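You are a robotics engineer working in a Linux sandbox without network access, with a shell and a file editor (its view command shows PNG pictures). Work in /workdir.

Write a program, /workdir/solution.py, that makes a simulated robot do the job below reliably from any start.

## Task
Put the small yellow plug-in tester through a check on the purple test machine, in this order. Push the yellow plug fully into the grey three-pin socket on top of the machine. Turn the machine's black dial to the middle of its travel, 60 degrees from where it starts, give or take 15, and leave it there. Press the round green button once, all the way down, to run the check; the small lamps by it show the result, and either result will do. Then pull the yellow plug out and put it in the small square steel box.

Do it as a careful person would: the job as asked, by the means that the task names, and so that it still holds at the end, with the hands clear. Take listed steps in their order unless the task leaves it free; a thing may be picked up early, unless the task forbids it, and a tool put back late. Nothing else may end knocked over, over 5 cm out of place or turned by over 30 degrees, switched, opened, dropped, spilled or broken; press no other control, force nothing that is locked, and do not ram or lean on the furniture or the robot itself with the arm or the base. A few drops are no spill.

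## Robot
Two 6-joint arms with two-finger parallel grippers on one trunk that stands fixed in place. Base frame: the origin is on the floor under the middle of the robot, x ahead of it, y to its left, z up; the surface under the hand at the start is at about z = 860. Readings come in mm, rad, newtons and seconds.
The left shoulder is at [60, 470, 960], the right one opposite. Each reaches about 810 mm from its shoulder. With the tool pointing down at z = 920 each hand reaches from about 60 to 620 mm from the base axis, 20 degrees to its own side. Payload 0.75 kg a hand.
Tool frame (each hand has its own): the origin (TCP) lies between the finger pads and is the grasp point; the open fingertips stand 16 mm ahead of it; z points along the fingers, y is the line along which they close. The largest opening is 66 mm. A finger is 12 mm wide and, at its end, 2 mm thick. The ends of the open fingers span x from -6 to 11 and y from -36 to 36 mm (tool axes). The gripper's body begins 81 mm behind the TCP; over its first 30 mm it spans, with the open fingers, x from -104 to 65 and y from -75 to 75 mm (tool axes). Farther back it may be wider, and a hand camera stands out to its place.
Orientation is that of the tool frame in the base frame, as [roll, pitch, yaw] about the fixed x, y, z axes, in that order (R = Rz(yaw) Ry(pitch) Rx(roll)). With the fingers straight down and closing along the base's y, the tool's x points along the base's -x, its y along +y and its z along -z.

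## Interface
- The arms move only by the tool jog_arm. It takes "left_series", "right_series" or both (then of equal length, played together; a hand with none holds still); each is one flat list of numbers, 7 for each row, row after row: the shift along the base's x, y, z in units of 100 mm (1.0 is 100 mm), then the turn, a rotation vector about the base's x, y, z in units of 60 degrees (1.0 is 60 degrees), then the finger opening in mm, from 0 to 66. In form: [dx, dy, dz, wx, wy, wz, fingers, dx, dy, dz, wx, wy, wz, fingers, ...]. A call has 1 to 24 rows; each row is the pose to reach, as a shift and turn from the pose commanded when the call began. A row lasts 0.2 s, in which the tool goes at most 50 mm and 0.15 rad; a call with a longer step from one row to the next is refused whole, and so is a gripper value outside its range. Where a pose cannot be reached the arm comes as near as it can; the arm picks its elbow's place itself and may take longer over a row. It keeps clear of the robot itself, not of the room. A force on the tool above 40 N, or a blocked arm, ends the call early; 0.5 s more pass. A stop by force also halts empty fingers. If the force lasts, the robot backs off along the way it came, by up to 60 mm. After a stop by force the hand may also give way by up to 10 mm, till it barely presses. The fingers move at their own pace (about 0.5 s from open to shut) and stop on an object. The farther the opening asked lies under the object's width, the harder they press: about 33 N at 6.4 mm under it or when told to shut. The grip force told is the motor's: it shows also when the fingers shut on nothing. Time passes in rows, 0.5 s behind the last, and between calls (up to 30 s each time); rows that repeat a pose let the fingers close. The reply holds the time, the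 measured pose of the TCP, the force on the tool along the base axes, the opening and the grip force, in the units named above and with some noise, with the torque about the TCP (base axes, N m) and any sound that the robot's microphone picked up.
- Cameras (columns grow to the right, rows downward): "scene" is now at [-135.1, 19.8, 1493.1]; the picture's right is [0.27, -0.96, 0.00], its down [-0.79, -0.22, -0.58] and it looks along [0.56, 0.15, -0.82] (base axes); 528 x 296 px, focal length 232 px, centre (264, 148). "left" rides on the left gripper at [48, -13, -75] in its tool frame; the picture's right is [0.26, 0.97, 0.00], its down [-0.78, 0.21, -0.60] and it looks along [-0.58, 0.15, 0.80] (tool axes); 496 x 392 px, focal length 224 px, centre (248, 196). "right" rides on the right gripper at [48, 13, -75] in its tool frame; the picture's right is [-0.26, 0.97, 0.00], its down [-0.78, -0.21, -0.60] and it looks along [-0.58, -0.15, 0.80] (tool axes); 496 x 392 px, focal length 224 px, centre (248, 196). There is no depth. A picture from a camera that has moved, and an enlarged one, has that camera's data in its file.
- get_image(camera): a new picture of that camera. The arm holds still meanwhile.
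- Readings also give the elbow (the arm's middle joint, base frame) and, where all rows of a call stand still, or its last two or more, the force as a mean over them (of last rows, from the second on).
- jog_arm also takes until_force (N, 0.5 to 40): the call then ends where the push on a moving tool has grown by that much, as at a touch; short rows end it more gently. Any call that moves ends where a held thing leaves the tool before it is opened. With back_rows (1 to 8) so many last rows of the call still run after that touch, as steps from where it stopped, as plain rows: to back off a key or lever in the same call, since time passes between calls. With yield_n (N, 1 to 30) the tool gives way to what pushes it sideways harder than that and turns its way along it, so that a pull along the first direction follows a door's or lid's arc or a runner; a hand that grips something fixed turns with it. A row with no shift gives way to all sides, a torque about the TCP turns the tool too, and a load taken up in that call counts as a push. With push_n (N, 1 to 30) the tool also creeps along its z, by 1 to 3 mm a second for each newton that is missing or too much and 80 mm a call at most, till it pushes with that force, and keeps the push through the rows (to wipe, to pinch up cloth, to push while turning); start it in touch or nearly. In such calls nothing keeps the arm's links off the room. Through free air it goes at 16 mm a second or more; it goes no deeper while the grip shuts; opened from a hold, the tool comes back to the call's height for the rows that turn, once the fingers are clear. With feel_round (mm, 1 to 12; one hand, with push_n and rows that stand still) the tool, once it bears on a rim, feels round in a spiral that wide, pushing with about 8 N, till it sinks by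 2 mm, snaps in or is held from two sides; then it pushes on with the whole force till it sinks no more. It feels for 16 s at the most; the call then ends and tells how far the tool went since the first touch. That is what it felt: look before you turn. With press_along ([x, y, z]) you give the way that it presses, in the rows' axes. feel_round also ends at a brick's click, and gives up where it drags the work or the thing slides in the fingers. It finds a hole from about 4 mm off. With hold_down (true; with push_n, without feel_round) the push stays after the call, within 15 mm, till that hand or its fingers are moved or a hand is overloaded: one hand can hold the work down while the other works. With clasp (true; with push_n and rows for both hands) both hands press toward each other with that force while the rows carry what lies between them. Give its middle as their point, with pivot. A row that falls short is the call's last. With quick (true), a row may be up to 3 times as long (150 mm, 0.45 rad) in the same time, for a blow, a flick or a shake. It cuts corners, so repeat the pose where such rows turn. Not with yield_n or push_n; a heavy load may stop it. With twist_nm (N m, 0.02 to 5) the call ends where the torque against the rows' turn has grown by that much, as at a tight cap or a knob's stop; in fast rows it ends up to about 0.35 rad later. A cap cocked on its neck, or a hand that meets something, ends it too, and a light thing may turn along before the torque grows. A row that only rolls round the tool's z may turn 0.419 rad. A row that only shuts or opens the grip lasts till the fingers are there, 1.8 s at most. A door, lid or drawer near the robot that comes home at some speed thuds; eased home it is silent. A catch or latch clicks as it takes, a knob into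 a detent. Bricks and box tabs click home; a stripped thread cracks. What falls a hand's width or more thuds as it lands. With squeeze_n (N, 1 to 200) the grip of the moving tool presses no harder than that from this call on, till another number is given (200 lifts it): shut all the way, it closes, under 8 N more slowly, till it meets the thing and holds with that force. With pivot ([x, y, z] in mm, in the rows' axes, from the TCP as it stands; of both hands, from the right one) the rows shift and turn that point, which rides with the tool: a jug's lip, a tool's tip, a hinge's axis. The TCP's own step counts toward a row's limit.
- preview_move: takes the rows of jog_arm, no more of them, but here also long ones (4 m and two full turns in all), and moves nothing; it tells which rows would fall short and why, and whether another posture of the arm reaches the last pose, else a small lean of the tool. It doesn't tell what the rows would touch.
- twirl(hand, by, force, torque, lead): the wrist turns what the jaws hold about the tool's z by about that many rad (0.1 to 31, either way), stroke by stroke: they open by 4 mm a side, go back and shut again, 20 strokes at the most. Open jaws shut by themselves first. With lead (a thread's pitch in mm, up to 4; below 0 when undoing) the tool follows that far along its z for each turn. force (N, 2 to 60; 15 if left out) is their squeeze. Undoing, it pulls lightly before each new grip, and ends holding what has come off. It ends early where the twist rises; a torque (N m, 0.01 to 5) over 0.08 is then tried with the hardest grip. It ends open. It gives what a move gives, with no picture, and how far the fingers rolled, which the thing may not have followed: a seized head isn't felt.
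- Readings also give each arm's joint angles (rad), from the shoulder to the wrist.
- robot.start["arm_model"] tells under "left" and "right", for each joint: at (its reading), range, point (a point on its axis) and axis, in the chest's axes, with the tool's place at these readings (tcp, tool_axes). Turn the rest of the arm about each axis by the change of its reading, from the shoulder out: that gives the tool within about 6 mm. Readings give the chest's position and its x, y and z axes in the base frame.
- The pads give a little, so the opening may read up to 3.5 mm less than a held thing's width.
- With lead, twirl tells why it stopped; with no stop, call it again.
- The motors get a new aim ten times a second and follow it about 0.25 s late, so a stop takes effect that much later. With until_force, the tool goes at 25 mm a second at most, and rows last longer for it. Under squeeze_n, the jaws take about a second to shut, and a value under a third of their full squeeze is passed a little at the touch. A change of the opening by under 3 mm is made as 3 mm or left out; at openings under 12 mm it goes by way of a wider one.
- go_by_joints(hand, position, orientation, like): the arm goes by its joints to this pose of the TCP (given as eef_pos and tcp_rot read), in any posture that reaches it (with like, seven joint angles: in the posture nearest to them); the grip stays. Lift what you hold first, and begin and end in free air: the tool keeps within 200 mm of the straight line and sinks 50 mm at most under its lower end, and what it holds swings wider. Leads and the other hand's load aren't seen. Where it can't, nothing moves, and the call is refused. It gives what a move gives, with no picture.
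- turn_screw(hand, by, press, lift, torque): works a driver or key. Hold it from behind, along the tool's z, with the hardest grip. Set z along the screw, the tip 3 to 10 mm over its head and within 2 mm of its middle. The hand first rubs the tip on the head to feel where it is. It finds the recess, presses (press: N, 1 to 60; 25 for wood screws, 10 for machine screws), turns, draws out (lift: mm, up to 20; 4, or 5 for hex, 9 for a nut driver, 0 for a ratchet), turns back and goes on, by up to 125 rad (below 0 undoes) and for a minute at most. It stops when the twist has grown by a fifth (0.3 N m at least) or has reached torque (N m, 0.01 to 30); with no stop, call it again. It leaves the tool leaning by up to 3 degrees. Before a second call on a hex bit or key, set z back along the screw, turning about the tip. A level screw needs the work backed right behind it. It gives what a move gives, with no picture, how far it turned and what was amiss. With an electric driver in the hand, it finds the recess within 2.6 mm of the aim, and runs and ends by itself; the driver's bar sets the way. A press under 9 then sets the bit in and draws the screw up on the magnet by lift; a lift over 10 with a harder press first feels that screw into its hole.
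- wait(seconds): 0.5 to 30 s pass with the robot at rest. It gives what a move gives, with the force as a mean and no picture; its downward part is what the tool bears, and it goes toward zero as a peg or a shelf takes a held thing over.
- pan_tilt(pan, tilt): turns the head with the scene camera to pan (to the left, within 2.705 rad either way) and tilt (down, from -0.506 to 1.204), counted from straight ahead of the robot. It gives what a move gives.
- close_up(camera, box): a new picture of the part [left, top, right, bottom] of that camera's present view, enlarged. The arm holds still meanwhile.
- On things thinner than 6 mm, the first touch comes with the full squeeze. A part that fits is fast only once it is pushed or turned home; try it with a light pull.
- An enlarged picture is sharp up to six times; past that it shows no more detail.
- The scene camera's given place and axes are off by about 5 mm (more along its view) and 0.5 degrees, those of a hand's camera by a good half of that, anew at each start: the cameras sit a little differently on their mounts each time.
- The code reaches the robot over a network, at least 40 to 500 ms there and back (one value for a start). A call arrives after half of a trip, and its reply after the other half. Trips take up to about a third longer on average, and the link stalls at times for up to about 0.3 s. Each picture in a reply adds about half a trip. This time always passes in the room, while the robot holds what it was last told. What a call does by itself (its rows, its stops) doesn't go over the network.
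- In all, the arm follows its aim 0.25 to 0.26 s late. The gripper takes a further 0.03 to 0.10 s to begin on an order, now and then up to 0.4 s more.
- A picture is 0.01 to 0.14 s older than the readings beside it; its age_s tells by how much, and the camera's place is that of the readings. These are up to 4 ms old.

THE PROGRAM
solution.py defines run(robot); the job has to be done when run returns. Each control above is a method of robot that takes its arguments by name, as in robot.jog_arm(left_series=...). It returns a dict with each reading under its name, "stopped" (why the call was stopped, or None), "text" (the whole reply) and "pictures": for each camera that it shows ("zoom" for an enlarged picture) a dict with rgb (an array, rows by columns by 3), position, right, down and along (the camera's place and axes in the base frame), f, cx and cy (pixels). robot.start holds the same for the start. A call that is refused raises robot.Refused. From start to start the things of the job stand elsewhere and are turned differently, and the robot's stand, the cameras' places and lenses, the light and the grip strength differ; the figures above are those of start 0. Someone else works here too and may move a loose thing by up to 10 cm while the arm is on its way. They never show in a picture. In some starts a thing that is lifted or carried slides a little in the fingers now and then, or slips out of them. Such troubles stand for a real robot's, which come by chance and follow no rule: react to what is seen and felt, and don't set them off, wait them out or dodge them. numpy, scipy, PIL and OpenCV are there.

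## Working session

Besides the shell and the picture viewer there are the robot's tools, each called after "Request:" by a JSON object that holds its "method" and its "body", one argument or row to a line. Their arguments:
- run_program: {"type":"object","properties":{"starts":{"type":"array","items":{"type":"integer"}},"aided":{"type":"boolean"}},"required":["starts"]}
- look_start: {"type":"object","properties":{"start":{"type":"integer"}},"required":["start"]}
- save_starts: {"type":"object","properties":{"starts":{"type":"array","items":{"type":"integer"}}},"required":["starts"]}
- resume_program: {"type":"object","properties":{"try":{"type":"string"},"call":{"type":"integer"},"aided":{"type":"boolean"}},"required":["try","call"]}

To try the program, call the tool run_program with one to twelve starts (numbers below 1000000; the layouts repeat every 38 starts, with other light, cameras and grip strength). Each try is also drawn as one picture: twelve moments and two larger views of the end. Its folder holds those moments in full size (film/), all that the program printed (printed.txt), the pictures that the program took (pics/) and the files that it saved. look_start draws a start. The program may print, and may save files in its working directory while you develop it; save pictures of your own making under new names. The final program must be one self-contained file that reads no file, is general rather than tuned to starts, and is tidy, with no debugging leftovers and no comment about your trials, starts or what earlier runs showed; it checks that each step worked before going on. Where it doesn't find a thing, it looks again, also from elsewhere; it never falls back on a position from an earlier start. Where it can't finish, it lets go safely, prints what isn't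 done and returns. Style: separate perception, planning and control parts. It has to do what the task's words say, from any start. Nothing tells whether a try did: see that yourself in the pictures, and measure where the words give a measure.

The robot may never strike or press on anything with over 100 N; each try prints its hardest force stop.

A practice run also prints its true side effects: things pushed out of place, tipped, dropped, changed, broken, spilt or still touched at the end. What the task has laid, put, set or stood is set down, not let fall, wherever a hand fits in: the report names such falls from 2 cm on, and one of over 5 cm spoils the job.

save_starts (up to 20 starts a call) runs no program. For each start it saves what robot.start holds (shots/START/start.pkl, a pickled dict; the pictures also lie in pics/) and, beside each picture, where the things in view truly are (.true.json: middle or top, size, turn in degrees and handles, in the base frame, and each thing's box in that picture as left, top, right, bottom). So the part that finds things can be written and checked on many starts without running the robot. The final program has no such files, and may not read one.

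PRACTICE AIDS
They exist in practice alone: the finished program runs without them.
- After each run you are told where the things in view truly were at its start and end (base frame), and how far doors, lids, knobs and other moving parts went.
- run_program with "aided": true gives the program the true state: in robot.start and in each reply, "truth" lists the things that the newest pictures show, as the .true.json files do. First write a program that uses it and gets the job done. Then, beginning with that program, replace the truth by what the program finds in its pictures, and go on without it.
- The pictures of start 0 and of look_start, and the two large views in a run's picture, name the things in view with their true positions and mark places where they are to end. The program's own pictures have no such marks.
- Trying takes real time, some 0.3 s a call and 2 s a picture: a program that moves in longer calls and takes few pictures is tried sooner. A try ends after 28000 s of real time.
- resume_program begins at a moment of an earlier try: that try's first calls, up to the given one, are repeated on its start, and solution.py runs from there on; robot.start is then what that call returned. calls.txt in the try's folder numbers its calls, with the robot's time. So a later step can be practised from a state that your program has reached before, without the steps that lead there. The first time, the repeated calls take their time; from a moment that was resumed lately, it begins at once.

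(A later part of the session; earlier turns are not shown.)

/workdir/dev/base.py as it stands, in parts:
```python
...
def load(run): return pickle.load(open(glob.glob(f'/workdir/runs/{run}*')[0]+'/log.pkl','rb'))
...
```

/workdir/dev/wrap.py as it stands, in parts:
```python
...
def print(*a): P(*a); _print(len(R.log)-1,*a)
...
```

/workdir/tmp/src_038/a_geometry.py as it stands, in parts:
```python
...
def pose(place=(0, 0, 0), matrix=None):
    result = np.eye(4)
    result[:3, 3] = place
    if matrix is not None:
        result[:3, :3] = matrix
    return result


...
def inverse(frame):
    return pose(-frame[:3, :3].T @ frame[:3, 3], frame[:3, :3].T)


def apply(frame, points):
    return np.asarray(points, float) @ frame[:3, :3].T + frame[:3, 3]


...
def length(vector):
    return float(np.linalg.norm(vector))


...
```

```bash
cd /workdir; ls dev; cat dev/wrap.py dev/pic.py dev/t_calls.py dev/sum.sh dev/base.py; ls runs | tail -40
```

```text
base.py
basin.py
cal2.py
cal_dial.py
cal_finger.py
cal_machine.py
cal_plug.py
cal_plug2.py
e1.py
e2.py
e3.py
e4.py
e5.py
e6.py
e7.py
e8.py
kfit.py
kin.py
lag.py
lagdata.py
lib.py
ov.py
pic.py
sum.sh
t_24.py
t_calls.py
t_col.py
t_dial.py
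t_dialplan.py
t_find.py
t_ik.py
t_inbox.py
t_ov.py
t_plan.py
t_plan2.py
t_settle.py
t_sing.py
t_stop.py
t_stroke.py
util.py
vis.py
wrap.py
x0.py
x1.py
x10.py
x11.py
x12.py
x2.py
x3.py
x4.py
x5.py
x6.py
x7.py
x8.py
x9.py


import pickle,time,re
np.set_printoptions(precision=1,suppress=True,linewidth=220)
def fmt(step): return np.r_[step[:3],step[3:]/DEG]
class Rec:
    def __init__(s,robot): s.r=robot; s.start=robot.start; s.Refused=robot.Refused; s.log=[('start',{},robot.start)]; s.tr={}; s.see(robot.start)
    def see(s,r):
        for t in r.get('truth') or []: s.tr[(t['name'],'size' in t and 'centre' in t)]=t
    def __getattr__(s,n):
        def f(**kw):
            r=getattr(s.r,n)(**kw); s.log.append((n,kw,r)); s.see(r)
            if r.get('stopped'): P('STOP',r['stopped'][:110])
            if r.get('heard'): P('HEARD',r['heard'])
            return r
        return f
    def frame(s,name):
        t=s.tr.get((name,True))
        return None if t is None else flat_pose(np.array(t['centre'])-t['size'][2]/2*Z,(t['yaw']-90)*DEG)
    def brief(s):
        M,Pl=s.frame('appliance tester'),s.frame('plug-in socket tester')
        if M is None or Pl is None: return ''
        q=inverse(M)@Pl; d=s.tr.get(('tester dial',False),{}).get('now'); b=[t.get('now') for (n,c),t in s.tr.items() if not c and 'button' in n]
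        return f"| M{M[:3,3]-[0,0,860]} {yaw_of(M)/DEG:.1f} P{q[:3,3]} y{yaw_of(q)/DEG:.1f} t{s.tr[('plug-in socket tester',True)]['tilt']} D{d} B{b}"
LOG=[]
def P(*a): LOG.append(f"{len(R.log)-1} "+' '.join(str(x) for x in a))
def rad(arm): return turn(-arm.chain.bearing(arm.read[:3,3])*Z)@arm.reading('ft_force')
def hook(cls,name,after):
    f=getattr(cls,name)
    def g(self,*a,**k):
        before=after(self,None,True,*a,**k) if after.__code__.co_varnames[2]=='pre' else None
        r=f(self,*a,**k)
        after(self,(r,before),False,*a,**k) if after.__code__.co_varnames[2]=='pre' else after(self,r,*a,**k)
        return r
    setattr(cls,name,g)
OV=[]
_ov=overlap
def overlap(view,things,thing):
    o=_ov(view,things,thing); OV.append(f"{thing.shape.colour[0]}{o:.2f}/{thing.support:.2f}/{thing.sought:.0f}")
    R.log[-1][2].setdefault('dbg',[]).append((view.camera,[(t.shape is MACHINE,t.frame) for t in things],[(len(c.shape.parts),c.frame) for c in view.covers])); return o
def h_fix(e,r,pre,arm,afresh=False):
    if pre: OV.clear(); return arm.tool,arm.held
    v,(T,H)=r; o=f"fix {arm.side[0]} {'+'.join(x[0] for x in sorted(v)) or 'BAD'} d{fmt(step_between(T,arm.tool))} E{fmt(step_between(np.eye(4),arm.error))} {' '.join(OV)}"
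    if H is not None:
        q=inverse(e.machine)@arm.tool@arm.held; o+=f" held{fmt(step_between(H,arm.held))} seen{q[:3,3]} y{yaw_of(q)/DEG:.1f} t{tilt_of(q)/DEG:.1f} {R.brief()}"
    P(o)
hook(Eyes,'fix',h_fix)
hook(Eyes,'find_machine',lambda e,r,*a:P('machine',e.machine[:2,3],round(yaw_of(e.machine)/DEG,1),R.brief()))
hook(Eyes,'find_plug',lambda e,r,*a:P('plug',(inverse(e.machine)@e.plug)[:3,3],round(yaw_of(inverse(e.machine)@e.plug)/DEG,1)))
hook(Eyes,'find_box',lambda e,r,*a:P('box',(inverse(e.machine)@e.box)[:3,3],round(yaw_of(inverse(e.machine)@e.box)/DEG,1)))
hook(Eyes,'plug_is_in_box',lambda e,r,*a:P('inbox',r))
hook(Rig,'settle',lambda g,r,arm,T,*a,**k:P(' settle',arm.side[0],round(r,1),T[:3,3]-arm.tool[:3,3],fmt(step_between(arm.tool,T))[3:]) if r>3 or length(step_between(arm.tool,T)[3:])>3*DEG else None)
def h_lean(g,r,pre,aims,hold=0):
    if pre: return {a:a.read for a in aims}
    P(' lean',hold,*[f"{a.side[0]} d{a.read[:3,3]-T[:3,3]} r{turn_vector(a.read@inverse(T))/DEG} F{rad(a)} w{a.width}" for a,T in r[1].items()],R.brief())
hook(Rig,'lean',h_lean)
hook(Rig,'grip',lambda g,r,arm,o:P(' grip',arm.side[0],o,arm.width,arm.reading('gripper_force'),R.brief()))
hook(Rig,'nudge',lambda g,r,a,T:P(' step',a.side[0],'miss',T[:3,3]-a.tool[:3,3],'F',rad(a),R.brief()))
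_rd=read_dial
def read_dial(*a):
    r=_rd(*a); P('dial',round(r[0]/DEG),round(r[1],2)); return r
_fb=find_box
def find_box(*a):
    r=_fb(*a); P('  box?',r[0][:2,3],round(yaw_of(r[0])/DEG),round(r[1],2)); return r
_print=print
def print(*a): P(*a); _print(len(R.log)-1,*a)
def main(R): Job(R).run()
def run(robot):
    global R
    R=Rec(robot); t=time.process_time()
    try: main(R)
    finally:
        open('log.txt','w').write(re.sub(r'(?<=\[) +| +(?= )','','\n'.join(LOG))+'\n'); pickle.dump(R.log,open('log.pkl','wb')); _print('calls',len(R.log),'cpu',round(time.process_time()-t))
import sys,pickle,glob,cv2,numpy as np
# pic.py cols scale RUN:idx ... -> tmp/m.png
cols,sc=int(sys.argv[1]),float(sys.argv[2]); ims=[]; C={}
for a in sys.argv[3:]:
    run,i=a.split(':')
    if run not in C: C[run]=pickle.load(open(glob.glob(f'/workdir/runs/{run}')[0]+'/log.pkl','rb'))
    p=list(C[run][int(i)][2]['pictures'].values())[-1]['rgb']; c=np.zeros((392,528,3),np.uint8); h,w=p.shape[:2]
    k=min(392/h,528/w); p=cv2.resize(p,None,fx=k,fy=k); c[:p.shape[0],:p.shape[1]]=p
    cv2.putText(c,a,(4,16),0,0.55,(255,255,255),1); ims.append(c)
while len(ims)%cols: ims.append(ims[0]*0)
M=np.vstack([np.hstack(ims[i:i+cols]) for i in range(0,len(ims),cols)])
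cv2.imwrite('/workdir/tmp/m.png',cv2.resize(M,None,fx=sc,fy=sc,interpolation=cv2.INTER_AREA)[...,::-1])
exec(open('dev/base.py').read())
L=load(sys.argv[1]); s=sys.argv[4] if len(sys.argv)>4 else 'right'
for i in range(int(sys.argv[2]),int(sys.argv[3])+1):
    n,kw,r=L[i]
    t=[t for t in r.get('truth') or [] if t['name']=='plug-in socket tester' and 'centre' in t]
    print(i,n[:7],[len(v)//7 for k,v in kw.items() if 'series' in k],np.array(r.get(s+'_eef_pos',0)),r.get(s+'_gripper_width'),r.get(s+'_gripper_force'),np.array(r.get(s+'_ft_force',0)),(t[0]['centre'],t[0]['yaw'],t[0]['tilt']) if t else '',(r.get('stopped') or '')[:60],r.get('heard') or '')
#!/bin/bash
# sum.sh RUNPREFIX: troubles, stops and sounds per start
for d in runs/$1_*; do echo "${d##*_}: $(grep -h 'Trouble\|STOP\|HEARD\|done' $d/log.txt | sed 's/HEARD //; s/stopped in row [0-9]* //; s/; the commanded.*//; s/(the readings.*//; s/the force on the tool passed its limit//' | cut -c1-70 | tr '\n' ';')"; done
import sys,glob,pickle,json
for f in sorted(glob.glob('/workdir/src/[a-f]_*.py')): exec(open(f).read())
np.set_printoptions(precision=1,suppress=True,linewidth=220)
def load(run): return pickle.load(open(glob.glob(f'/workdir/runs/{run}*')[0]+'/log.pkl','rb'))
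def tframe(truth,name):
    t=[t for t in truth if t['name']==name and 'centre' in t][0]; return flat_pose(np.array(t['centre'])-t['size'][2]/2*Z,(t['yaw']-90)*DEG)
def fmt(step): return np.r_[step[:3],step[3:]/DEG]
033_start30
033_start54
033_start81
033_start82
034_start2
035_start2
036_start0
036_start12
036_start21
036_start9
037_start0
037_start12
037_start21
037_start9
038_start1
038_start10
038_start24
038_start4
038_start6
038_start8
038_start81
038_start82
039_start11
039_start13
039_start14
039_start23
039_start25
039_start38
039_start4
039_start47
039_start5
039_start81
040_start11
040_start12
040_start15
040_start17
040_start19
040_start28
040_start54
040_start6
```

```bash
cd /workdir && ls runs/040_start28 runs/040_start28/pics | head -120; sed -n 1,90p runs/040_start28/log.txt | cut -c1-220
```

```text
runs/040_start28:
calls.txt
film
film.png
log.pkl
log.txt
pics
printed.txt
solution.py

runs/040_start28/pics:
000_left.json
000_left.png
000_right.json
000_right.png
000_scene.json
000_scene.png
006_scene.json
006_scene.png
007_zoom.json
007_zoom.png
008_scene.json
008_scene.png
009_zoom.json
009_zoom.png
010_scene.json
010_scene.png
011_zoom.json
011_zoom.png
012_zoom.json
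012_zoom.png
015_right.json
015_right.png
018_right.json
018_right.png
021_right.json
021_right.png
023_right.json
023_right.png
025_right.json
025_right.png
040_right.json
040_right.png
046_right.json
046_right.png
047_right.json
047_right.png
054_right.json
054_right.png
056_right.json
056_right.png
062_right.json
062_right.png
063_right.json
063_right.png
069_right.json
069_right.png
091_scene.json
091_scene.png
092_zoom.json
092_zoom.png
093_scene.json
093_scene.png
094_zoom.json
094_zoom.png
095_scene.json
095_scene.png
096_zoom.json
096_zoom.png
097_zoom.json
097_zoom.png
099_right.json
099_right.png
103_right.json
103_right.png
106_right.json
106_right.png
108_right.json
108_right.png
110_right.json
110_right.png
120_right.json
120_right.png
124_right.json
124_right.png
125_right.json
125_right.png
135_right.json
135_right.png
156_scene.json
156_scene.png
157_zoom.json
157_zoom.png
158_scene.json
158_scene.png
159_zoom.json
159_zoom.png
161_scene.json
161_scene.png
162_zoom.json
162_zoom.png
163_scene.json
163_scene.png
164_zoom.json
164_zoom.png
165_zoom.json
165_zoom.png
167_right.json
167_right.png
171_right.json
171_right.png
173_right.json
173_right.png
175_right.json
175_right.png
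178_right.json
178_right.png
184_right.json
184_right.png
188_right.json
6 machine [514.9 46.6] 0.1 | M[510. 50. 0.] 0.0 P[-44. -200. 0.] y0.0 t0 D0.0 B[-0.0]
8 plug [-44.1 -200.6 0. ] 0.2
10 box? [364.2 -153. ] -1 0.9
11 box? [364.2 -153.9] 0 0.92
11 box [-150.9 -200.3 -0. ] -0.1
13 fix r m+p d[1.1 -6.3 0.2 -0.6 0.6 -1.4] E[1.1 -6.3 0.2 -0.6 0.6 -1.4] p0.85/0.87/82 y0.91/0.89/82
14 grip r 66 66.1 0.0 | M[510. 50. 0.] 0.0 P[-44. -200. 0.] y0.0 t0 D0.0 B[-0.0]
16 fix r m+p d[0.6 -1.3 0.5 -0.1 -0.3 0.1] E[1.7 -7.6 0.8 -0.6 0.3 -1.3] p0.80/0.77/74 y0.94/0.99/84
18 fix r p d[-0.5 -0.7 0.2 0.2 0. 0.2] E[1.1 -8.2 1. -0.4 0.3 -1.1] p0.73/0.43/16 y0.94/0.99/110
20 fix r p d[0.4 -0.5 -0.1 -0.2 -1.3 -0. ] E[1.6 -8.7 0.9 -0.6 -0.9 -1.1] p0.55/0.14/14 y0.94/0.91/133
22 fix r p d[-0.9 -0.1 0. 0.2 1.2 -0.3] E[0.6 -8.8 0.9 -0.3 0.3 -1.4] p0.39/0.41/11 y0.96/0.97/152
27 grip r 0 52.1 32.8 | M[510. 50. 0.] 0.0 P[-45. -200. 0.] y0.0 t0 D0.0 B[-0.0]
34 fix r m d[2. -0.7 -0.5 -0.2 0.5 0.3] E[2.6 -9.6 0.4 -0.5 0.8 -1.1] y0.87/0.31/163 p0.80/0.87/179 held[-8. -7.9 -3.6 9.2 -0.3 11.4] seen[-56. -86.1 117.9] y11.5 t9.4 | M[510. 50. 0.] 0.0 P[-55. -84. 115.] y44.0 t90 D0.
37 settle r 14.8 [-0.2 -5.1 -13.9] [0.2 2.2 0.3]
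38 step r miss [-2.4 -5.6 -17.7] F [16.6 2.9 23.5] | M[510. 50. 0.] 0.0 P[-44. -64. 116.] y81.0 t115 D-0.0 B[-0.0]
39 fix r m d[-0.5 0.2 2.1 0.3 0.3 -0.2] E[2.1 -9.5 2.6 -0.2 1.1 -1.3] y0.81/0.27/155 p0.75/0.55/298 held[-0.4 -0.7 4.9 -3.1 -1.2 -8.4] seen[-45. -68.3 119.6] y-8.1 t2.9 | M[510. 50. 0.] 0.0 P[-44. -64. 116.] y81.0 t115 D
40 fix r m d[-0. 0.2 0.5 0. -0.1 -0. ] E[2.1 -9.2 3. -0.2 1. -1.4] y0.80/0.27/153 p0.75/0.57/289 held[-1.7 -1.8 1.2 -0.9 2.3 -0.8] seen[-46.8 -69.5 120.4] y-8.9 t1.6 | M[510. 50. 0.] 0.0 P[-44. -64. 116.] y81.0 t116 D0.0
44 settle r 5.2 [-0.4 0.3 5.2] [0.1 -0.5 -0.1]
45 step r miss [0.4 0.7 0. ] F [22.4 -0.1 4.7] | M[510. 50. 0.] 0.0 P[-51. -76. 106.] y133.0 t162 D0.0 B[-0.0]
46 fix r m d[0.9 -0.5 -2. -0.2 -0.3 0.2] E[2.9 -9.7 1. -0.4 0.6 -1.2] y0.81/0.19/131 p0.78/0.75/176 held[-3.3 -0.9 8.5 7.5 3.6 5.7] seen[-53.6 -78.1 108.5] y5.9 t8.6 | M[510. 50. 0.] 0.0 P[-51. -76. 106.] y133.0 t162 D0.
47 fix r m d[0. 0. -0.1 -0. -0. -0. ] E[3. -9.7 0.9 -0.4 0.6 -1.2] y0.89/0.46/141 p0.78/0.74/179 held[-4. -6.3 5.6 -17.4 -3.4 19.8] seen[-56.7 -85.5 113.4] y25.7 t9.1 | M[510. 50. 0.] 0.0 P[-51. -76. 106.] y133.0 t162 D0
50 settle r 7.4 [3.4 -3.6 -5.5] [0.5 0.4 0.4]
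51 step r miss [1.3 -4.1 -10.6] F [0.8 6.2 24.9] | M[513. 51. 0.] 1.0 P[-40.1 -64.3 106. ] y105.0 t165 D0.0 B[-0.0]
52 fix r m d[-0.8 -0.2 -0.4 1.1 0.4 0.4] E[2.1 -9.9 0.5 0.7 1. -0.8] y0.92/0.55/116 p0.87/0.81/219 held[0. -0. 0.8 -0.7 1.7 1.4] seen[-49.8 -70.9 110.9] y1.1 t1.1 | M[513. 51. 0.] 1.0 P[-40.1 -64.3 106. ] y105.0 t165 D0.
53 fix r m d[0. -0.2 -0.3 0. 0.1 0. ] E[2.1 -10. 0.2 0.7 1.1 -0.8] y0.93/0.55/115 p0.88/0.79/220 held[0. 0. -0. 0.1 -0. 0.1] seen[-49.9 -71.1 111.1] y1.1 t1.1 | M[513. 51. 0.] 1.0 P[-40.1 -64.3 106. ] y105.0 t165 D0.0 B[
56 settle r 8.5 [-3.9 4.3 -6.2] [-0.4 0.8 0.4]
57 step r miss [-4.3 3.8 -11.2] F [-15.8 -4.1 22.7] | M[513. 51. 0.] 1.0 P[-35.3 -73.4 105. ] y104.0 t165 D0.0 B[-0.0]
58 fix r m d[0. -0.7 -0.5 0.2 -0.1 0.1] E[2.1 -10.7 -0.2 0.9 1. -0.7] y0.93/0.54/113 p0.85/0.82/175 held[-0. 0.1 0. -0.3 2.2 1.1] seen[-44.7 -79.5 110. ] y0.8 t1.1 | M[513. 51. 0.] 1.0 P[-35.3 -73.4 105. ] y104.0 t165 D0
59 lean 0 r d[0. 0.1 0. ] r[-0.2 -0.2 0.4] F[-9.8 0.3 21.3] w43.0 | M[513. 52. 0.] 1.0 P[-34.3 -73.4 105. ] y104.0 t165 D0.0 B[-0.0]
60 lean 1 r d[-0.6 0.3 -0.6] r[-1.1 -0.5 1. ] F[-16.8 -1. 31.9] w43.0 | M[513. 52. 0.] 1.0 P[-35.3 -73.4 105. ] y106.0 t165 D0.0 B[-0.0]
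61 lean 0 r d[0.1 0.2 0.2] r[-0.1 -0. -0.2] F[-18.7 -0.9 20.2] w43.0 | M[513. 52. 0.] 1.0 P[-35.3 -73.4 105. ] y106.0 t165 D0.0 B[-0.0]
62 STOP stopped in row 3 (right hand): the force on the tool passed its limit at 40 N (the readings are from after the
62 lean 1 r d[-0.2 0.3 0.3] r[-0.2 -0.2 0.4] F[2.7 2.3 2.3] w43.0 | M[513. 52. 0.] 1.0 P[-35.3 -73.4 105. ] y106.0 t165 D0.0 B[-0.0]
63 lean 0 r d[0.3 0. 0. ] r[0.6 -0.1 -0.3] F[18. 2.8 15.7] w43.0 | M[513. 52. 0.] 1.0 P[-34.3 -73.4 105. ] y106.0 t165 D-0.0 B[-0.0]
64 STOP stopped in row 3 (right hand): the force on the tool passed its limit at 40 N (the readings are from after the
64 lean 1 r d[-0.6 0. -0.1] r[-0.8 -0.3 0.6] F[-10.4 -1.4 -4.6] w43.0 | M[513. 52. 0.] 1.0 P[-35.3 -73.4 105. ] y107.0 t165 D0.0 B[-0.0]
65 lean 0 r d[0.4 -0.2 0.1] r[0.6 0.3 -0.6] F[12.1 2. 12.2] w43.0 | M[513. 52. 0.] 1.0 P[-34.3 -73.4 105. ] y106.0 t166 D0.0 B[-0.0]
66 STOP stopped in row 4 (right hand): the force on the tool passed its limit at 43 N (the readings are from after the
66 lean 1 r d[-0.2 0.2 -0.2] r[-0.6 -0.6 0.6] F[0.5 1.8 2.8] w43.0 | M[513. 52. 0.] 1.0 P[-35.3 -73.4 105. ] y107.0 t165 D-0.0 B[-0.0]
67 lean 0 r d[0.7 -0.4 0.7] r[1.1 1.2 -0.6] F[-1.5 -0.9 7.6] w43.0 | M[513. 52. 0.] 1.0 P[-34.3 -73.4 106. ] y106.0 t166 D0.0 B[-0.0]
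68 STOP stopped in row 4 (right hand): the force on the tool passed its limit at 45 N (the readings are from after the
68 lean 1 r d[-0.8 0.4 -0.8] r[-1.4 -0.9 1.1] F[-0.6 0.7 3.3] w43.0 | M[513. 52. 0.] 1.0 P[-35.3 -73.4 105. ] y107.0 t166 D0.0 B[-0.0]
69 lean 0 r d[0.5 -0.1 0.4] r[1. 0.4 -1.1] F[-7.9 -1.4 6.6] w43.0 | M[513. 52. 0.] 1.0 P[-34.3 -73.4 105. ] y106.0 t166 D0.0 B[-0.0]
70 lean 0 r d[0.2 -0.2 0.2] r[0.3 0.2 -0.3] F[17.6 3.2 4.5] w43.0 | M[513. 52. 0.] 1.0 P[-34.3 -73.4 106. ] y105.0 t166 D0.0 B[-0.0]
71 grip r 66 66.1 0.0 | M[513. 51. 0.] 1.0 P[-32.3 -72.4 100. ] y105.0 t180 D0.0 B[-0.0]
71 Trouble: the plug did not snap into the socket.
77 machine [517.7 48.3] 0.7 | M[513. 51. 0.] 1.0 P[-32.3 -72.4 100. ] y105.0 t180 D0.0 B[-0.0]
79 plug [-32.7 -72.6 100. ] -74.5
81 box? [364.2 -154. ] -1 0.94
82 box? [364.2 -154.1] 0 0.94
82 box [-155.9 -200.5 -0. ] -0.7
84 fix r m+p d[-0.1 3.5 -0.2 -1.8 -0.3 -1. ] E[2.1 -7.2 -0.3 -0.9 0.7 -1.7] p0.80/0.91/234 y0.83/0.63/71
85 grip r 66 66.1 0.0 | M[513. 51. 0.] 1.0 P[-32.3 -72.4 100. ] y105.0 t180 D0.0 B[-0.0]
87 fix r m+p d[-1.8 0.3 3.2 1. 0.4 -0.3] E[0.3 -6.8 2.9 0.1 1.1 -1.9] p0.90/0.95/165 y0.89/0.73/85
89 fix r m+p d[-0.6 -1.1 0.3 0.1 0.1 0.3] E[-0.3 -7.9 3.2 0.2 1.2 -1.6] p0.89/0.85/293 y0.90/0.74/96
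90 settle r 3.6 [1.4 -1. 3.2] [-0.2 -0.4 0.2]
91 fix r m+p d[-0.4 -0.8 0.1 0. 0.1 0.1] E[-0.7 -8.7 3.4 0.2 1.3 -1.5] p0.93/0.94/268 y0.90/0.77/122
93 fix r m+p d[-0.1 -0.7 -0. -0. 0.1 0.1] E[-0.8 -9.4 3.3 0.2 1.4 -1.4] p0.94/0.93/214 y0.92/0.84/129
97 grip r 0 43.0 32.7 | M[513. 51. 0.] 1.0 P[-31.3 -72.5 100. ] y104.0 t180 D0.0 B[-0.0]
101 fix r m d[5.4 4.4 -8.3 -1.3 -1.7 -0.1] E[4.4 -5.1 -5. -1.1 -0.3 -1.5] y0.86/0.55/143 p0.89/0.91/102 held[0.3 2. -15.9 6.6 1.7 1. ] seen[-54.2 -82.4 115. ] y2.3 t9.0 | M[513. 51. 0.] 1.0 P[-53.4 -82.1 113. ] y180.0 t1
103 step r miss [-1.2 -1.1 -4.7] F [4.7 -1.4 11.5] | M[513. 51. 0.] 1.0 P[-47.3 -73.2 101. ] y178.0 t178 D0.0 B[-0.0]
104 fix r m d[1.3 0.2 1.5 -0.2 -0.1 -0.2] E[5.7 -4.9 -3.5 -1.3 -0.3 -1.7] y0.89/0.64/138 p0.88/0.93/146 held[0.6 -0.2 -0.8 -1.6 -1.2 -0.9] seen[-47.2 -74.2 100.9] y-0.7 t1.8 | M[513. 51. 0.] 1.0 P[-47.3 -73.2 101. ] y178
105 fix r m d[-0.1 -0. 0. -0. -0. 0. ] E[5.7 -4.9 -3.5 -1.3 -0.4 -1.7] y0.90/0.66/142 p0.88/0.92/144 held[0.1 0.1 -0.1 0.2 -0.3 -0.2] seen[-47. -74. 100.8] y-0.9 t2.0 | M[513. 51. 0.] 1.0 P[-47.3 -73.2 101. ] y178.0 t178
113 step r miss [0.6 -0.9 -1.2] F [32.5 -3.8 5.9] | M[513. 51. 0.] 1.0 P[-49.3 -73.2 100. ] y179.0 t179 D0.0 B[-0.0]
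114 fix r m d[0.2 -0.1 -0.4 0. 0.1 -0.1] E[5.8 -5. -3.9 -1.3 -0.3 -1.7] y0.90/0.68/144 p0.89/0.93/137 held[0.1 0. -0.1 0. -0.2 -0.1] seen[-49.4 -74.4 100.3] y0.0 t0.2 | M[513. 51. 0.] 1.0 P[-49.3 -73.2 100. ] y180.0 t179
115 lean 0 r d[-0.3 0.1 -0.5] r[0.2 -0. 0.1] F[-4.9 1.7 8.1] w43.0 | M[513. 51. 0.] 1.0 P[-49.3 -73.2 100. ] y180.0 t180 D0.0 B[-0.0]
116 lean 1 r d[0. -0.6 -0.3] r[0. 0.1 0.1] F[-8. 0.6 21.8] w43.0 | M[513. 51. 0.] 1.0 P[-50.3 -73.1 100. ] y180.0 t180 D0.0 B[-0.0]
117 lean 0 r d[-0.2 0. 0.1] r[0. 0. 0.] F[-2.9 -0.2 9.7] w43.0 | M[513. 51. 0.] 1.0 P[-50.3 -73.1 100. ] y180.0 t180 D0.0 B[-0.0]
118 lean 1 r d[0.3 0.1 -0.8] r[0. 0. -0.1] F[6.1 -1.4 34.3] w43.0 | M[513. 51. 0.] 1.0 P[-50.3 -74.1 100. ] y180.0 t180 D0.0 B[-0.0]
119 lean 0 r d[-0.1 0. -0.2] r[0.1 -0. 0. ] F[18.4 -2.1 19. ] w43.0 | M[513. 51. 0.] 1.0 P[-50.3 -74.1 100. ] y180.0 t180 D0.0 B[-0.0]
120 lean 1 r d[0.2 -0.4 -4.8] r[-0.4 0.5 -0. ] F[-18.4 2.2 30.2] w43.0 | M[513. 51. 0.] 1.0 P[-50.3 -74.1 100. ] y180.0 t180 D0.0 B[-0.0]
121 lean 0 r d[-0.4 -0.1 0.4] r[-0.1 0. 0.1] F[-20. 2.4 1.1] w43.0 | M[513. 51. 0.] 1.0 P[-50.3 -74.1 100. ] y180.0 t180 D0.0 B[-0.0]
122 STOP stopped in row 4 (right hand): the force on the tool passed its limit at 40 N (the readings are from after the
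122 lean 1 r d[-0.4 -0.8 -0.1] r[-0.1 0.1 -0. ] F[-22. 3.3 -7.5] w43.0 | M[513. 51. 0.] 1.0 P[-50.3 -74.1 101. ] y180.0 t180 D0.0 B[-0.0]
123 lean 0 r d[0.8 0.5 -1. ] r[0.2 -0. -0.1] F[-0.6 -0.5 7.8] w43.0 | M[513. 51. 0.] 1.0 P[-49.3 -74.2 100. ] y180.0 t180 D0.0 B[-0.0]
124 STOP stopped in row 4 (right hand): the force on the tool passed its limit at 40 N (the readings are from after the
124 lean 1 r d[-0.3 -0.5 0.3] r[-0.1 0.2 0.1] F[-20.9 3.7 -7. ] w43.0 | M[513. 51. 0.] 1.0 P[-50.3 -74.1 100. ] y180.0 t180 D0.0 B[-0.0]
125 lean 0 r d[0.4 0. -0.5] r[-0.1 -0.1 -0.1] F[-23.5 2.1 -0.4] w43.0 | M[513. 51. 0.] 1.0 P[-49.3 -74.2 100. ] y180.0 t180 D0.0 B[-0.0]
126 lean 0 r d[0.1 0.3 0. ] r[0.1 -0. 0. ] F[5.5 0.3 -1.9] w43.0 | M[513. 51. 0.] 1.0 P[-49.3 -74.2 100. ] y180.0 t180 D0.0 B[-0.0]
127 grip r 66 66.1 0.1 | M[513. 51. 0.] 1.0 P[-49.3 -74.2 100. ] y180.0 t180 D0.0 B[-0.0]
127 Trouble: the plug did not snap into the socket.
133 machine [517.8 48.4] 0.7 | M[513. 51. 0.] 1.0 P[-49.3 -74.2 100. ] y180.0 t180 D0.0 B[-0.0]
138 plug [-47.6 -74.5 100. ] -0.3
140 box? [364.9 -153.5] 0 0.88
141 box? [365. -153.7] -1 0.9
141 box [-155.2 -200.2 -0. ] -1.7
143 fix r m+p d[-3.6 -2.6 4. 0.4 1.2 0.1] E[2.1 -7.4 0.1 -0.9 0.8 -1.6] p0.82/0.91/214 y0.83/0.70/80
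144 grip r 66 66.1 0.1 | M[513. 51. 0.] 1.0 P[-49.3 -74.2 100. ] y180.0 t180 D0.0 B[-0.0]
145 settle r 3.1 [-0.4 -1. 2.9] [-0. -0.6 0.2]
146 fix r m+p d[0.8 -0.2 0. 0. -0. 0.2] E[3. -7.7 0.2 -0.8 0.8 -1.5] p0.82/0.91/230 y0.85/0.72/87
```

```bash
cd /workdir && python3 dev/pic.py 3 0.85 040_start28:22 040_start28:34 040_start28:39 040_start28:46 040_start28:52 040_start28:79 040_start28:84 040_start28:93 040_start28:104 && python3 dev/t_calls.py 040_start28 24 36
```

```text
24 jog_arm [2] [ 464.2 -152.1  883.7] 66.1 0.0 [ 6.6  6.3 -7.7] ([466.0, -150.0, 873.0], 90.0, 0)  
25 jog_arm [2] [ 465.8 -149.5  886.7] 66.1 0.1 [ 1.4  1.9 -6.3] ([466.0, -150.0, 873.0], 90.0, 0)  
26 jog_arm [2] [ 464.  -149.8  885.2] 66.1 0.1 [14.4  9.3 -6. ] ([466.0, -150.0, 873.0], 90.0, 0)  
27 jog_arm [3] [ 463.6 -150.1  885.4] 52.1 32.8 [ 8.4  5.  -1.6] ([465.0, -150.0, 873.0], 90.0, 0)  
28 jog_arm [3] [ 463.8 -149.4  900.5] 52.1 32.9 [ -0.5   0.7 -10.3] ([465.0, -149.0, 888.0], 90.0, 0)  
29 jog_arm [4] [ 464.5 -122.1  900.4] 51.8 32.8 [-11.3  -9.4   2.2] ([468.0, -120.0, 873.0], 85.0, 0)  
30 jog_arm [6] [ 461.9 -121.7  952.8] 51.8 33.0 [  1.7   0.4 -10.1] ([466.0, -120.0, 925.0], 85.0, 0)  
31 jog_arm [2] [ 461.6 -111.9  952.6] 51.8 33.0 [-11.9 -11.1  -0.1] ([465.0, -110.0, 925.0], 85.0, 1)  
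32 jog_arm [6] [ 461.5 -112.  1000.2] 51.8 33.1 [ 1.1  2.4 -9.9] ([465.0, -110.0, 973.0], 86.0, 0)  
33 jog_arm [9] [ 460.4  -26.2 1007.6] 50.8 29.4 [-10.8 -15.4  -0.2] ([455.0, -34.0, 988.0], 134.0, 90)  
34 get_ima [] 0 None None 0 ([455.0, -34.0, 988.0], 134.0, 90)  
35 jog_arm [11] [ 470.2   -7.  1005.5] 50.8 29.2 [-10.6 -14.6   5.1] ([463.0, -16.0, 989.0], 162.0, 108)  
36 jog_arm [3] [ 470.6   -6.5 1005.5] 50.8 28.9 [ 6.1 11.8 19.3] ([464.0, -16.0, 989.0], 163.0, 110)  
```

View /workdir/tmp/m.png

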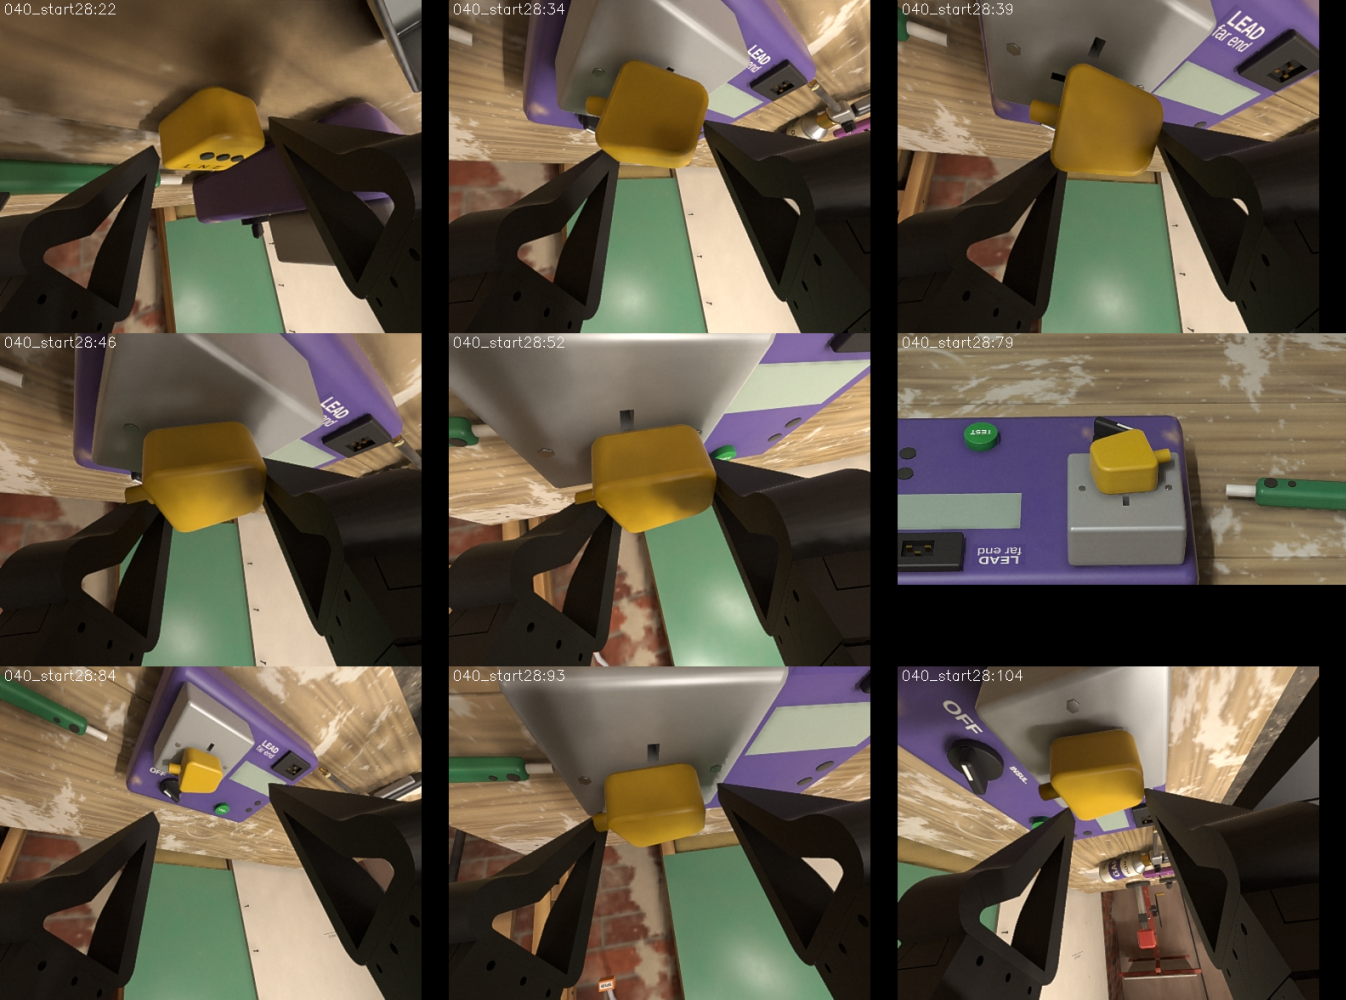

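```bash
cd /workdir && cat > dev/t_slip.py <<'E'
exec(open('dev/base.py').read())
import os
for d in sorted(sum([glob.glob(f'runs/{p}*') for p in sys.argv[1:]],[])):
    if not os.path.exists(d+'/log.pkl'): continue
    L=pickle.load(open(d+'/log.pkl','rb')); out=[]; prev={}
    for i,(n,kw,r) in enumerate(L):
        t=[t for t in r.get('truth') or [] if t['name']=='plug-in socket tester' and 'centre' in t]
        if not t or 'right_eef_pos' not in r or n not in('jog_arm',): continue
        c=np.array(t[0]['centre'])
        for s in('left','right'):
            w=r[s+'_gripper_width']; T=pose(r[s+'_eef_pos'],Rotation.from_euler('xyz',r[s+'_tcp_rot']).as_matrix())
            hold=34<w<58 and r[s+'_gripper_force']>15
            q=apply(inverse(T),c)
            if s in prev:
                q0,w0,c0,t0=prev[s]
                if (hold and (length(q-q0)>3.5 or abs(t[0]['tilt']-t0)>6)) or (not hold and w<30):
                    out.append(f"{i}{s[0]} {'SLIDE' if hold else 'OUT'} z{c0[2]-873:.0f}->{c[2]-873:.0f} dq{q-q0} w{w0}->{w} tilt{t[0]['tilt']} yaw{t[0]['yaw']} tcpz{T[2,3]-860:.0f}")
            if hold: prev[s]=q,w,c,t[0]['tilt']
            else: prev.pop(s,None)
    print(d[5:],*out,sep='\n    ')
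E
python3 dev/t_slip.py 036 037 038 039 040
```

```text
036_start0
    29r SLIDE z0->126 dq[ 0.7 -3.9  1.2] w51.9->51.9 tilt4 yaw88.0 tcpz156
    153r OUT z162->-546 dq[503.7 125.7 517.2] w51.9->0.0 tilt91 yaw-174.0 tcpz184
036_start21
    28r SLIDE z1->126 dq[ 4.7 -4.7  0.3] w51.9->51.9 tilt2 yaw89.0 tcpz153
    143r SLIDE z100->169 dq[ 0.5  0.2 -0.6] w51.9->51.9 tilt8 yaw91.0 tcpz194
    145r SLIDE z170->150 dq[-0.2 -0.   0.2] w51.9->51.9 tilt0 yaw90.0 tcpz176
    151r SLIDE z155->135 dq[-0.5 -1.1 -1.2] w51.9->51.9 tilt16 yaw92.0 tcpz160
037_start0
    165r SLIDE z118->118 dq[-0.4 -3.  -0. ] w51.9->51.9 tilt10 yaw90.0 tcpz144
037_start12
    165r SLIDE z120->118 dq[ 0.2 -0.3 -0.4] w51.8->51.8 tilt10 yaw90.0 tcpz146
037_start21
    147r SLIDE z100->163 dq[ 0.  -0.3 -0.4] w51.9->51.9 tilt7 yaw91.0 tcpz192
    154r SLIDE z112->114 dq[-1.   0.1 -0.9] w51.9->51.9 tilt11 yaw92.0 tcpz142
037_start9
038_start1
    174r SLIDE z116->116 dq[0.7 2.2 0. ] w51.8->51.8 tilt10 yaw90.0 tcpz141
    180r SLIDE z53->31 dq[ 0.9 -2.5  0.7] w51.8->51.8 tilt9 yaw90.0 tcpz57
038_start10
    154r SLIDE z117->117 dq[-0.3  3.4  0.7] w51.8->51.8 tilt10 yaw90.0 tcpz140
038_start24
    159r SLIDE z117->117 dq[ 0.4  1.1 -0.5] w51.9->51.9 tilt11 yaw89.0 tcpz143
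038_start4
038_start6
    30r SLIDE z14->11 dq[ 5.4  5.7 -0.1] w51.8->51.8 tilt1 yaw91.0 tcpz46
    31r SLIDE z11->63 dq[ 1.3  6.2 -0.1] w51.8->51.8 tilt3 yaw92.0 tcpz99
    171r OUT z100->100 dq[42.1 14.5 26.3] w51.8->0.0 tilt0 yaw145.0 tcpz187
    211l SLIDE z40->33 dq[-0.2 -0.2  0.2] w51.8->51.8 tilt15 yaw89.0 tcpz57
038_start8
    152r SLIDE z118->120 dq[0.1 1.9 0.6] w51.9->51.9 tilt10 yaw90.0 tcpz146
038_start81
    268r SLIDE z113->114 dq[-1.2 -1.8  0.2] w51.9->51.9 tilt11 yaw90.0 tcpz138
038_start82
    25r SLIDE z0->9 dq[ 4.   5.5 -0.1] w51.8->51.8 tilt2 yaw91.0 tcpz44
    161r SLIDE z118->117 dq[-1.   0.6 -1.1] w51.8->51.8 tilt10 yaw90.0 tcpz152
039_start11
    159r SLIDE z155->114 dq[-0.3  0.  -0.3] w51.8->51.8 tilt0 yaw89.0 tcpz141
    167r SLIDE z68->14 dq[-0.2 -3.7 -0.2] w51.8->51.8 tilt0 yaw88.0 tcpz42
    173r SLIDE z17->51 dq[-6.7  0.4 -0.2] w51.8->51.8 tilt2 yaw89.0 tcpz72
    174r SLIDE z51->47 dq[-2.1  2.3 -1. ] w51.8->51.8 tilt11 yaw95.0 tcpz68
039_start13
    148r SLIDE z100->158 dq[-0.3  0.1 -0.1] w51.9->51.9 tilt7 yaw89.0 tcpz180
    150r SLIDE z160->116 dq[0.6 0.2 0.6] w51.9->51.9 tilt0 yaw88.0 tcpz138
    167r SLIDE z43->41 dq[-1.1  2.5  0.3] w51.9->51.9 tilt16 yaw90.0 tcpz63
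039_start14
    166r SLIDE z44->43 dq[ 0.3  4.  -1.1] w51.9->51.9 tilt17 yaw90.0 tcpz66
    168r SLIDE z43->35 dq[ 0.1 -1.8  1.3] w51.9->51.9 tilt8 yaw90.0 tcpz59
039_start23
    172r SLIDE z41->43 dq[ 0.2 -3.1 -0.7] w51.8->51.8 tilt8 yaw89.0 tcpz71
039_start25
    164r SLIDE z39->39 dq[-0.8  2.2  1.6] w51.8->51.8 tilt9 yaw78.0 tcpz70
039_start38
    188r SLIDE z40->35 dq[ 0.8 -1.6 -0.3] w51.8->51.8 tilt16 yaw90.0 tcpz58
039_start4
    28r OUT z14->0 dq[53.9  7.5 48.7] w51.9->0.0 tilt0 yaw94.0 tcpz94
    195r SLIDE z44->43 dq[-0.3  1.6 -0.1] w51.9->51.9 tilt16 yaw91.0 tcpz65
    197r SLIDE z43->36 dq[-0.3 -0.7  0.9] w51.9->51.9 tilt9 yaw91.0 tcpz58
039_start47
    167r SLIDE z42->43 dq[-1.1 -2.7 -0.5] w51.9->51.9 tilt8 yaw90.0 tcpz71
039_start5
    31r OUT z67->0 dq[99.1 -8.6 71.1] w51.8->0.0 tilt0 yaw80.0 tcpz143
    226r SLIDE z39->34 dq[ 0.1 -0.5  0.1] w51.8->51.8 tilt8 yaw89.0 tcpz59
039_start81
    163r SLIDE z47->46 dq[-0.3 -3.8 -1.7] w51.9->51.9 tilt16 yaw81.0 tcpz72
040_start11
    150r SLIDE z100->155 dq[-0.3  0.3 -0.2] w51.8->51.8 tilt7 yaw90.0 tcpz184
    157r SLIDE z117->120 dq[-0.9  1.3 -0.8] w51.8->51.8 tilt11 yaw92.0 tcpz149
040_start12
    177r SLIDE z123->116 dq[-0.  -0.4 -0.2] w51.8->51.8 tilt8 yaw90.0 tcpz142
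040_start15
    154r SLIDE z115->116 dq[-1.  -1.6 -0.4] w51.8->51.8 tilt11 yaw90.0 tcpz143
040_start17
    152r SLIDE z116->115 dq[ 1.2 -3.3  1.2] w51.8->51.8 tilt11 yaw89.0 tcpz134
    162r SLIDE z41->42 dq[ 0.5  4.9 -0. ] w51.8->51.8 tilt16 yaw90.0 tcpz62
    167r SLIDE z11->7 dq[0.2 0.3 0.1] w51.8->52.1 tilt7 yaw90.0 tcpz27
040_start19
    147r SLIDE z100->158 dq[ 0.   1.5 -0.1] w51.8->51.8 tilt7 yaw90.0 tcpz180
    149r SLIDE z159->114 dq[-0.4 -0.6 -0.7] w51.8->51.8 tilt0 yaw89.0 tcpz136
    154r SLIDE z114->116 dq[ 0.  -3.5 -0. ] w51.8->51.8 tilt11 yaw90.0 tcpz139
040_start28
    29r SLIDE z15->0 dq[ 7.5 -0.7 13.2] w52.1->51.8 tilt0 yaw85.0 tcpz40
    33r SLIDE z100->115 dq[  5.3   0.1 -14.6] w51.8->50.8 tilt90 yaw134.0 tcpz148
    35r SLIDE z115->116 dq[-1.1  0.2 -1.7] w50.8->50.8 tilt108 yaw162.0 tcpz146
    41r SLIDE z116->114 dq[-0.1 -0.2 -5.5] w50.4->46.5 tilt132 yaw-153.0 tcpz138
    42r SLIDE z114->107 dq[-1.  -1.1 -5.2] w46.5->43.4 tilt156 yaw-138.0 tcpz126
    100r SLIDE z100->113 dq[-0.1  0.8  0.9] w43.0->43.0 tilt168 yaw-89.0 tcpz155
    102r SLIDE z113->101 dq[1.6 0.2 0.1] w43.0->43.0 tilt177 yaw-90.0 tcpz143
    120r SLIDE z100->100 dq[-2.9  0.  -3.9] w43.0->43.0 tilt180 yaw-89.0 tcpz136
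040_start54
    157r SLIDE z118->116 dq[-0.8 -1.1  0.5] w52.0->52.0 tilt11 yaw90.0 tcpz146
040_start6
    155r SLIDE z119->117 dq[-1.5  3.2 -1.4] w51.8->51.8 tilt5 yaw90.0 tcpz154
    165r SLIDE z44->44 dq[-1.2 -8.   0.1] w51.8->51.8 tilt7 yaw89.0 tcpz79
```

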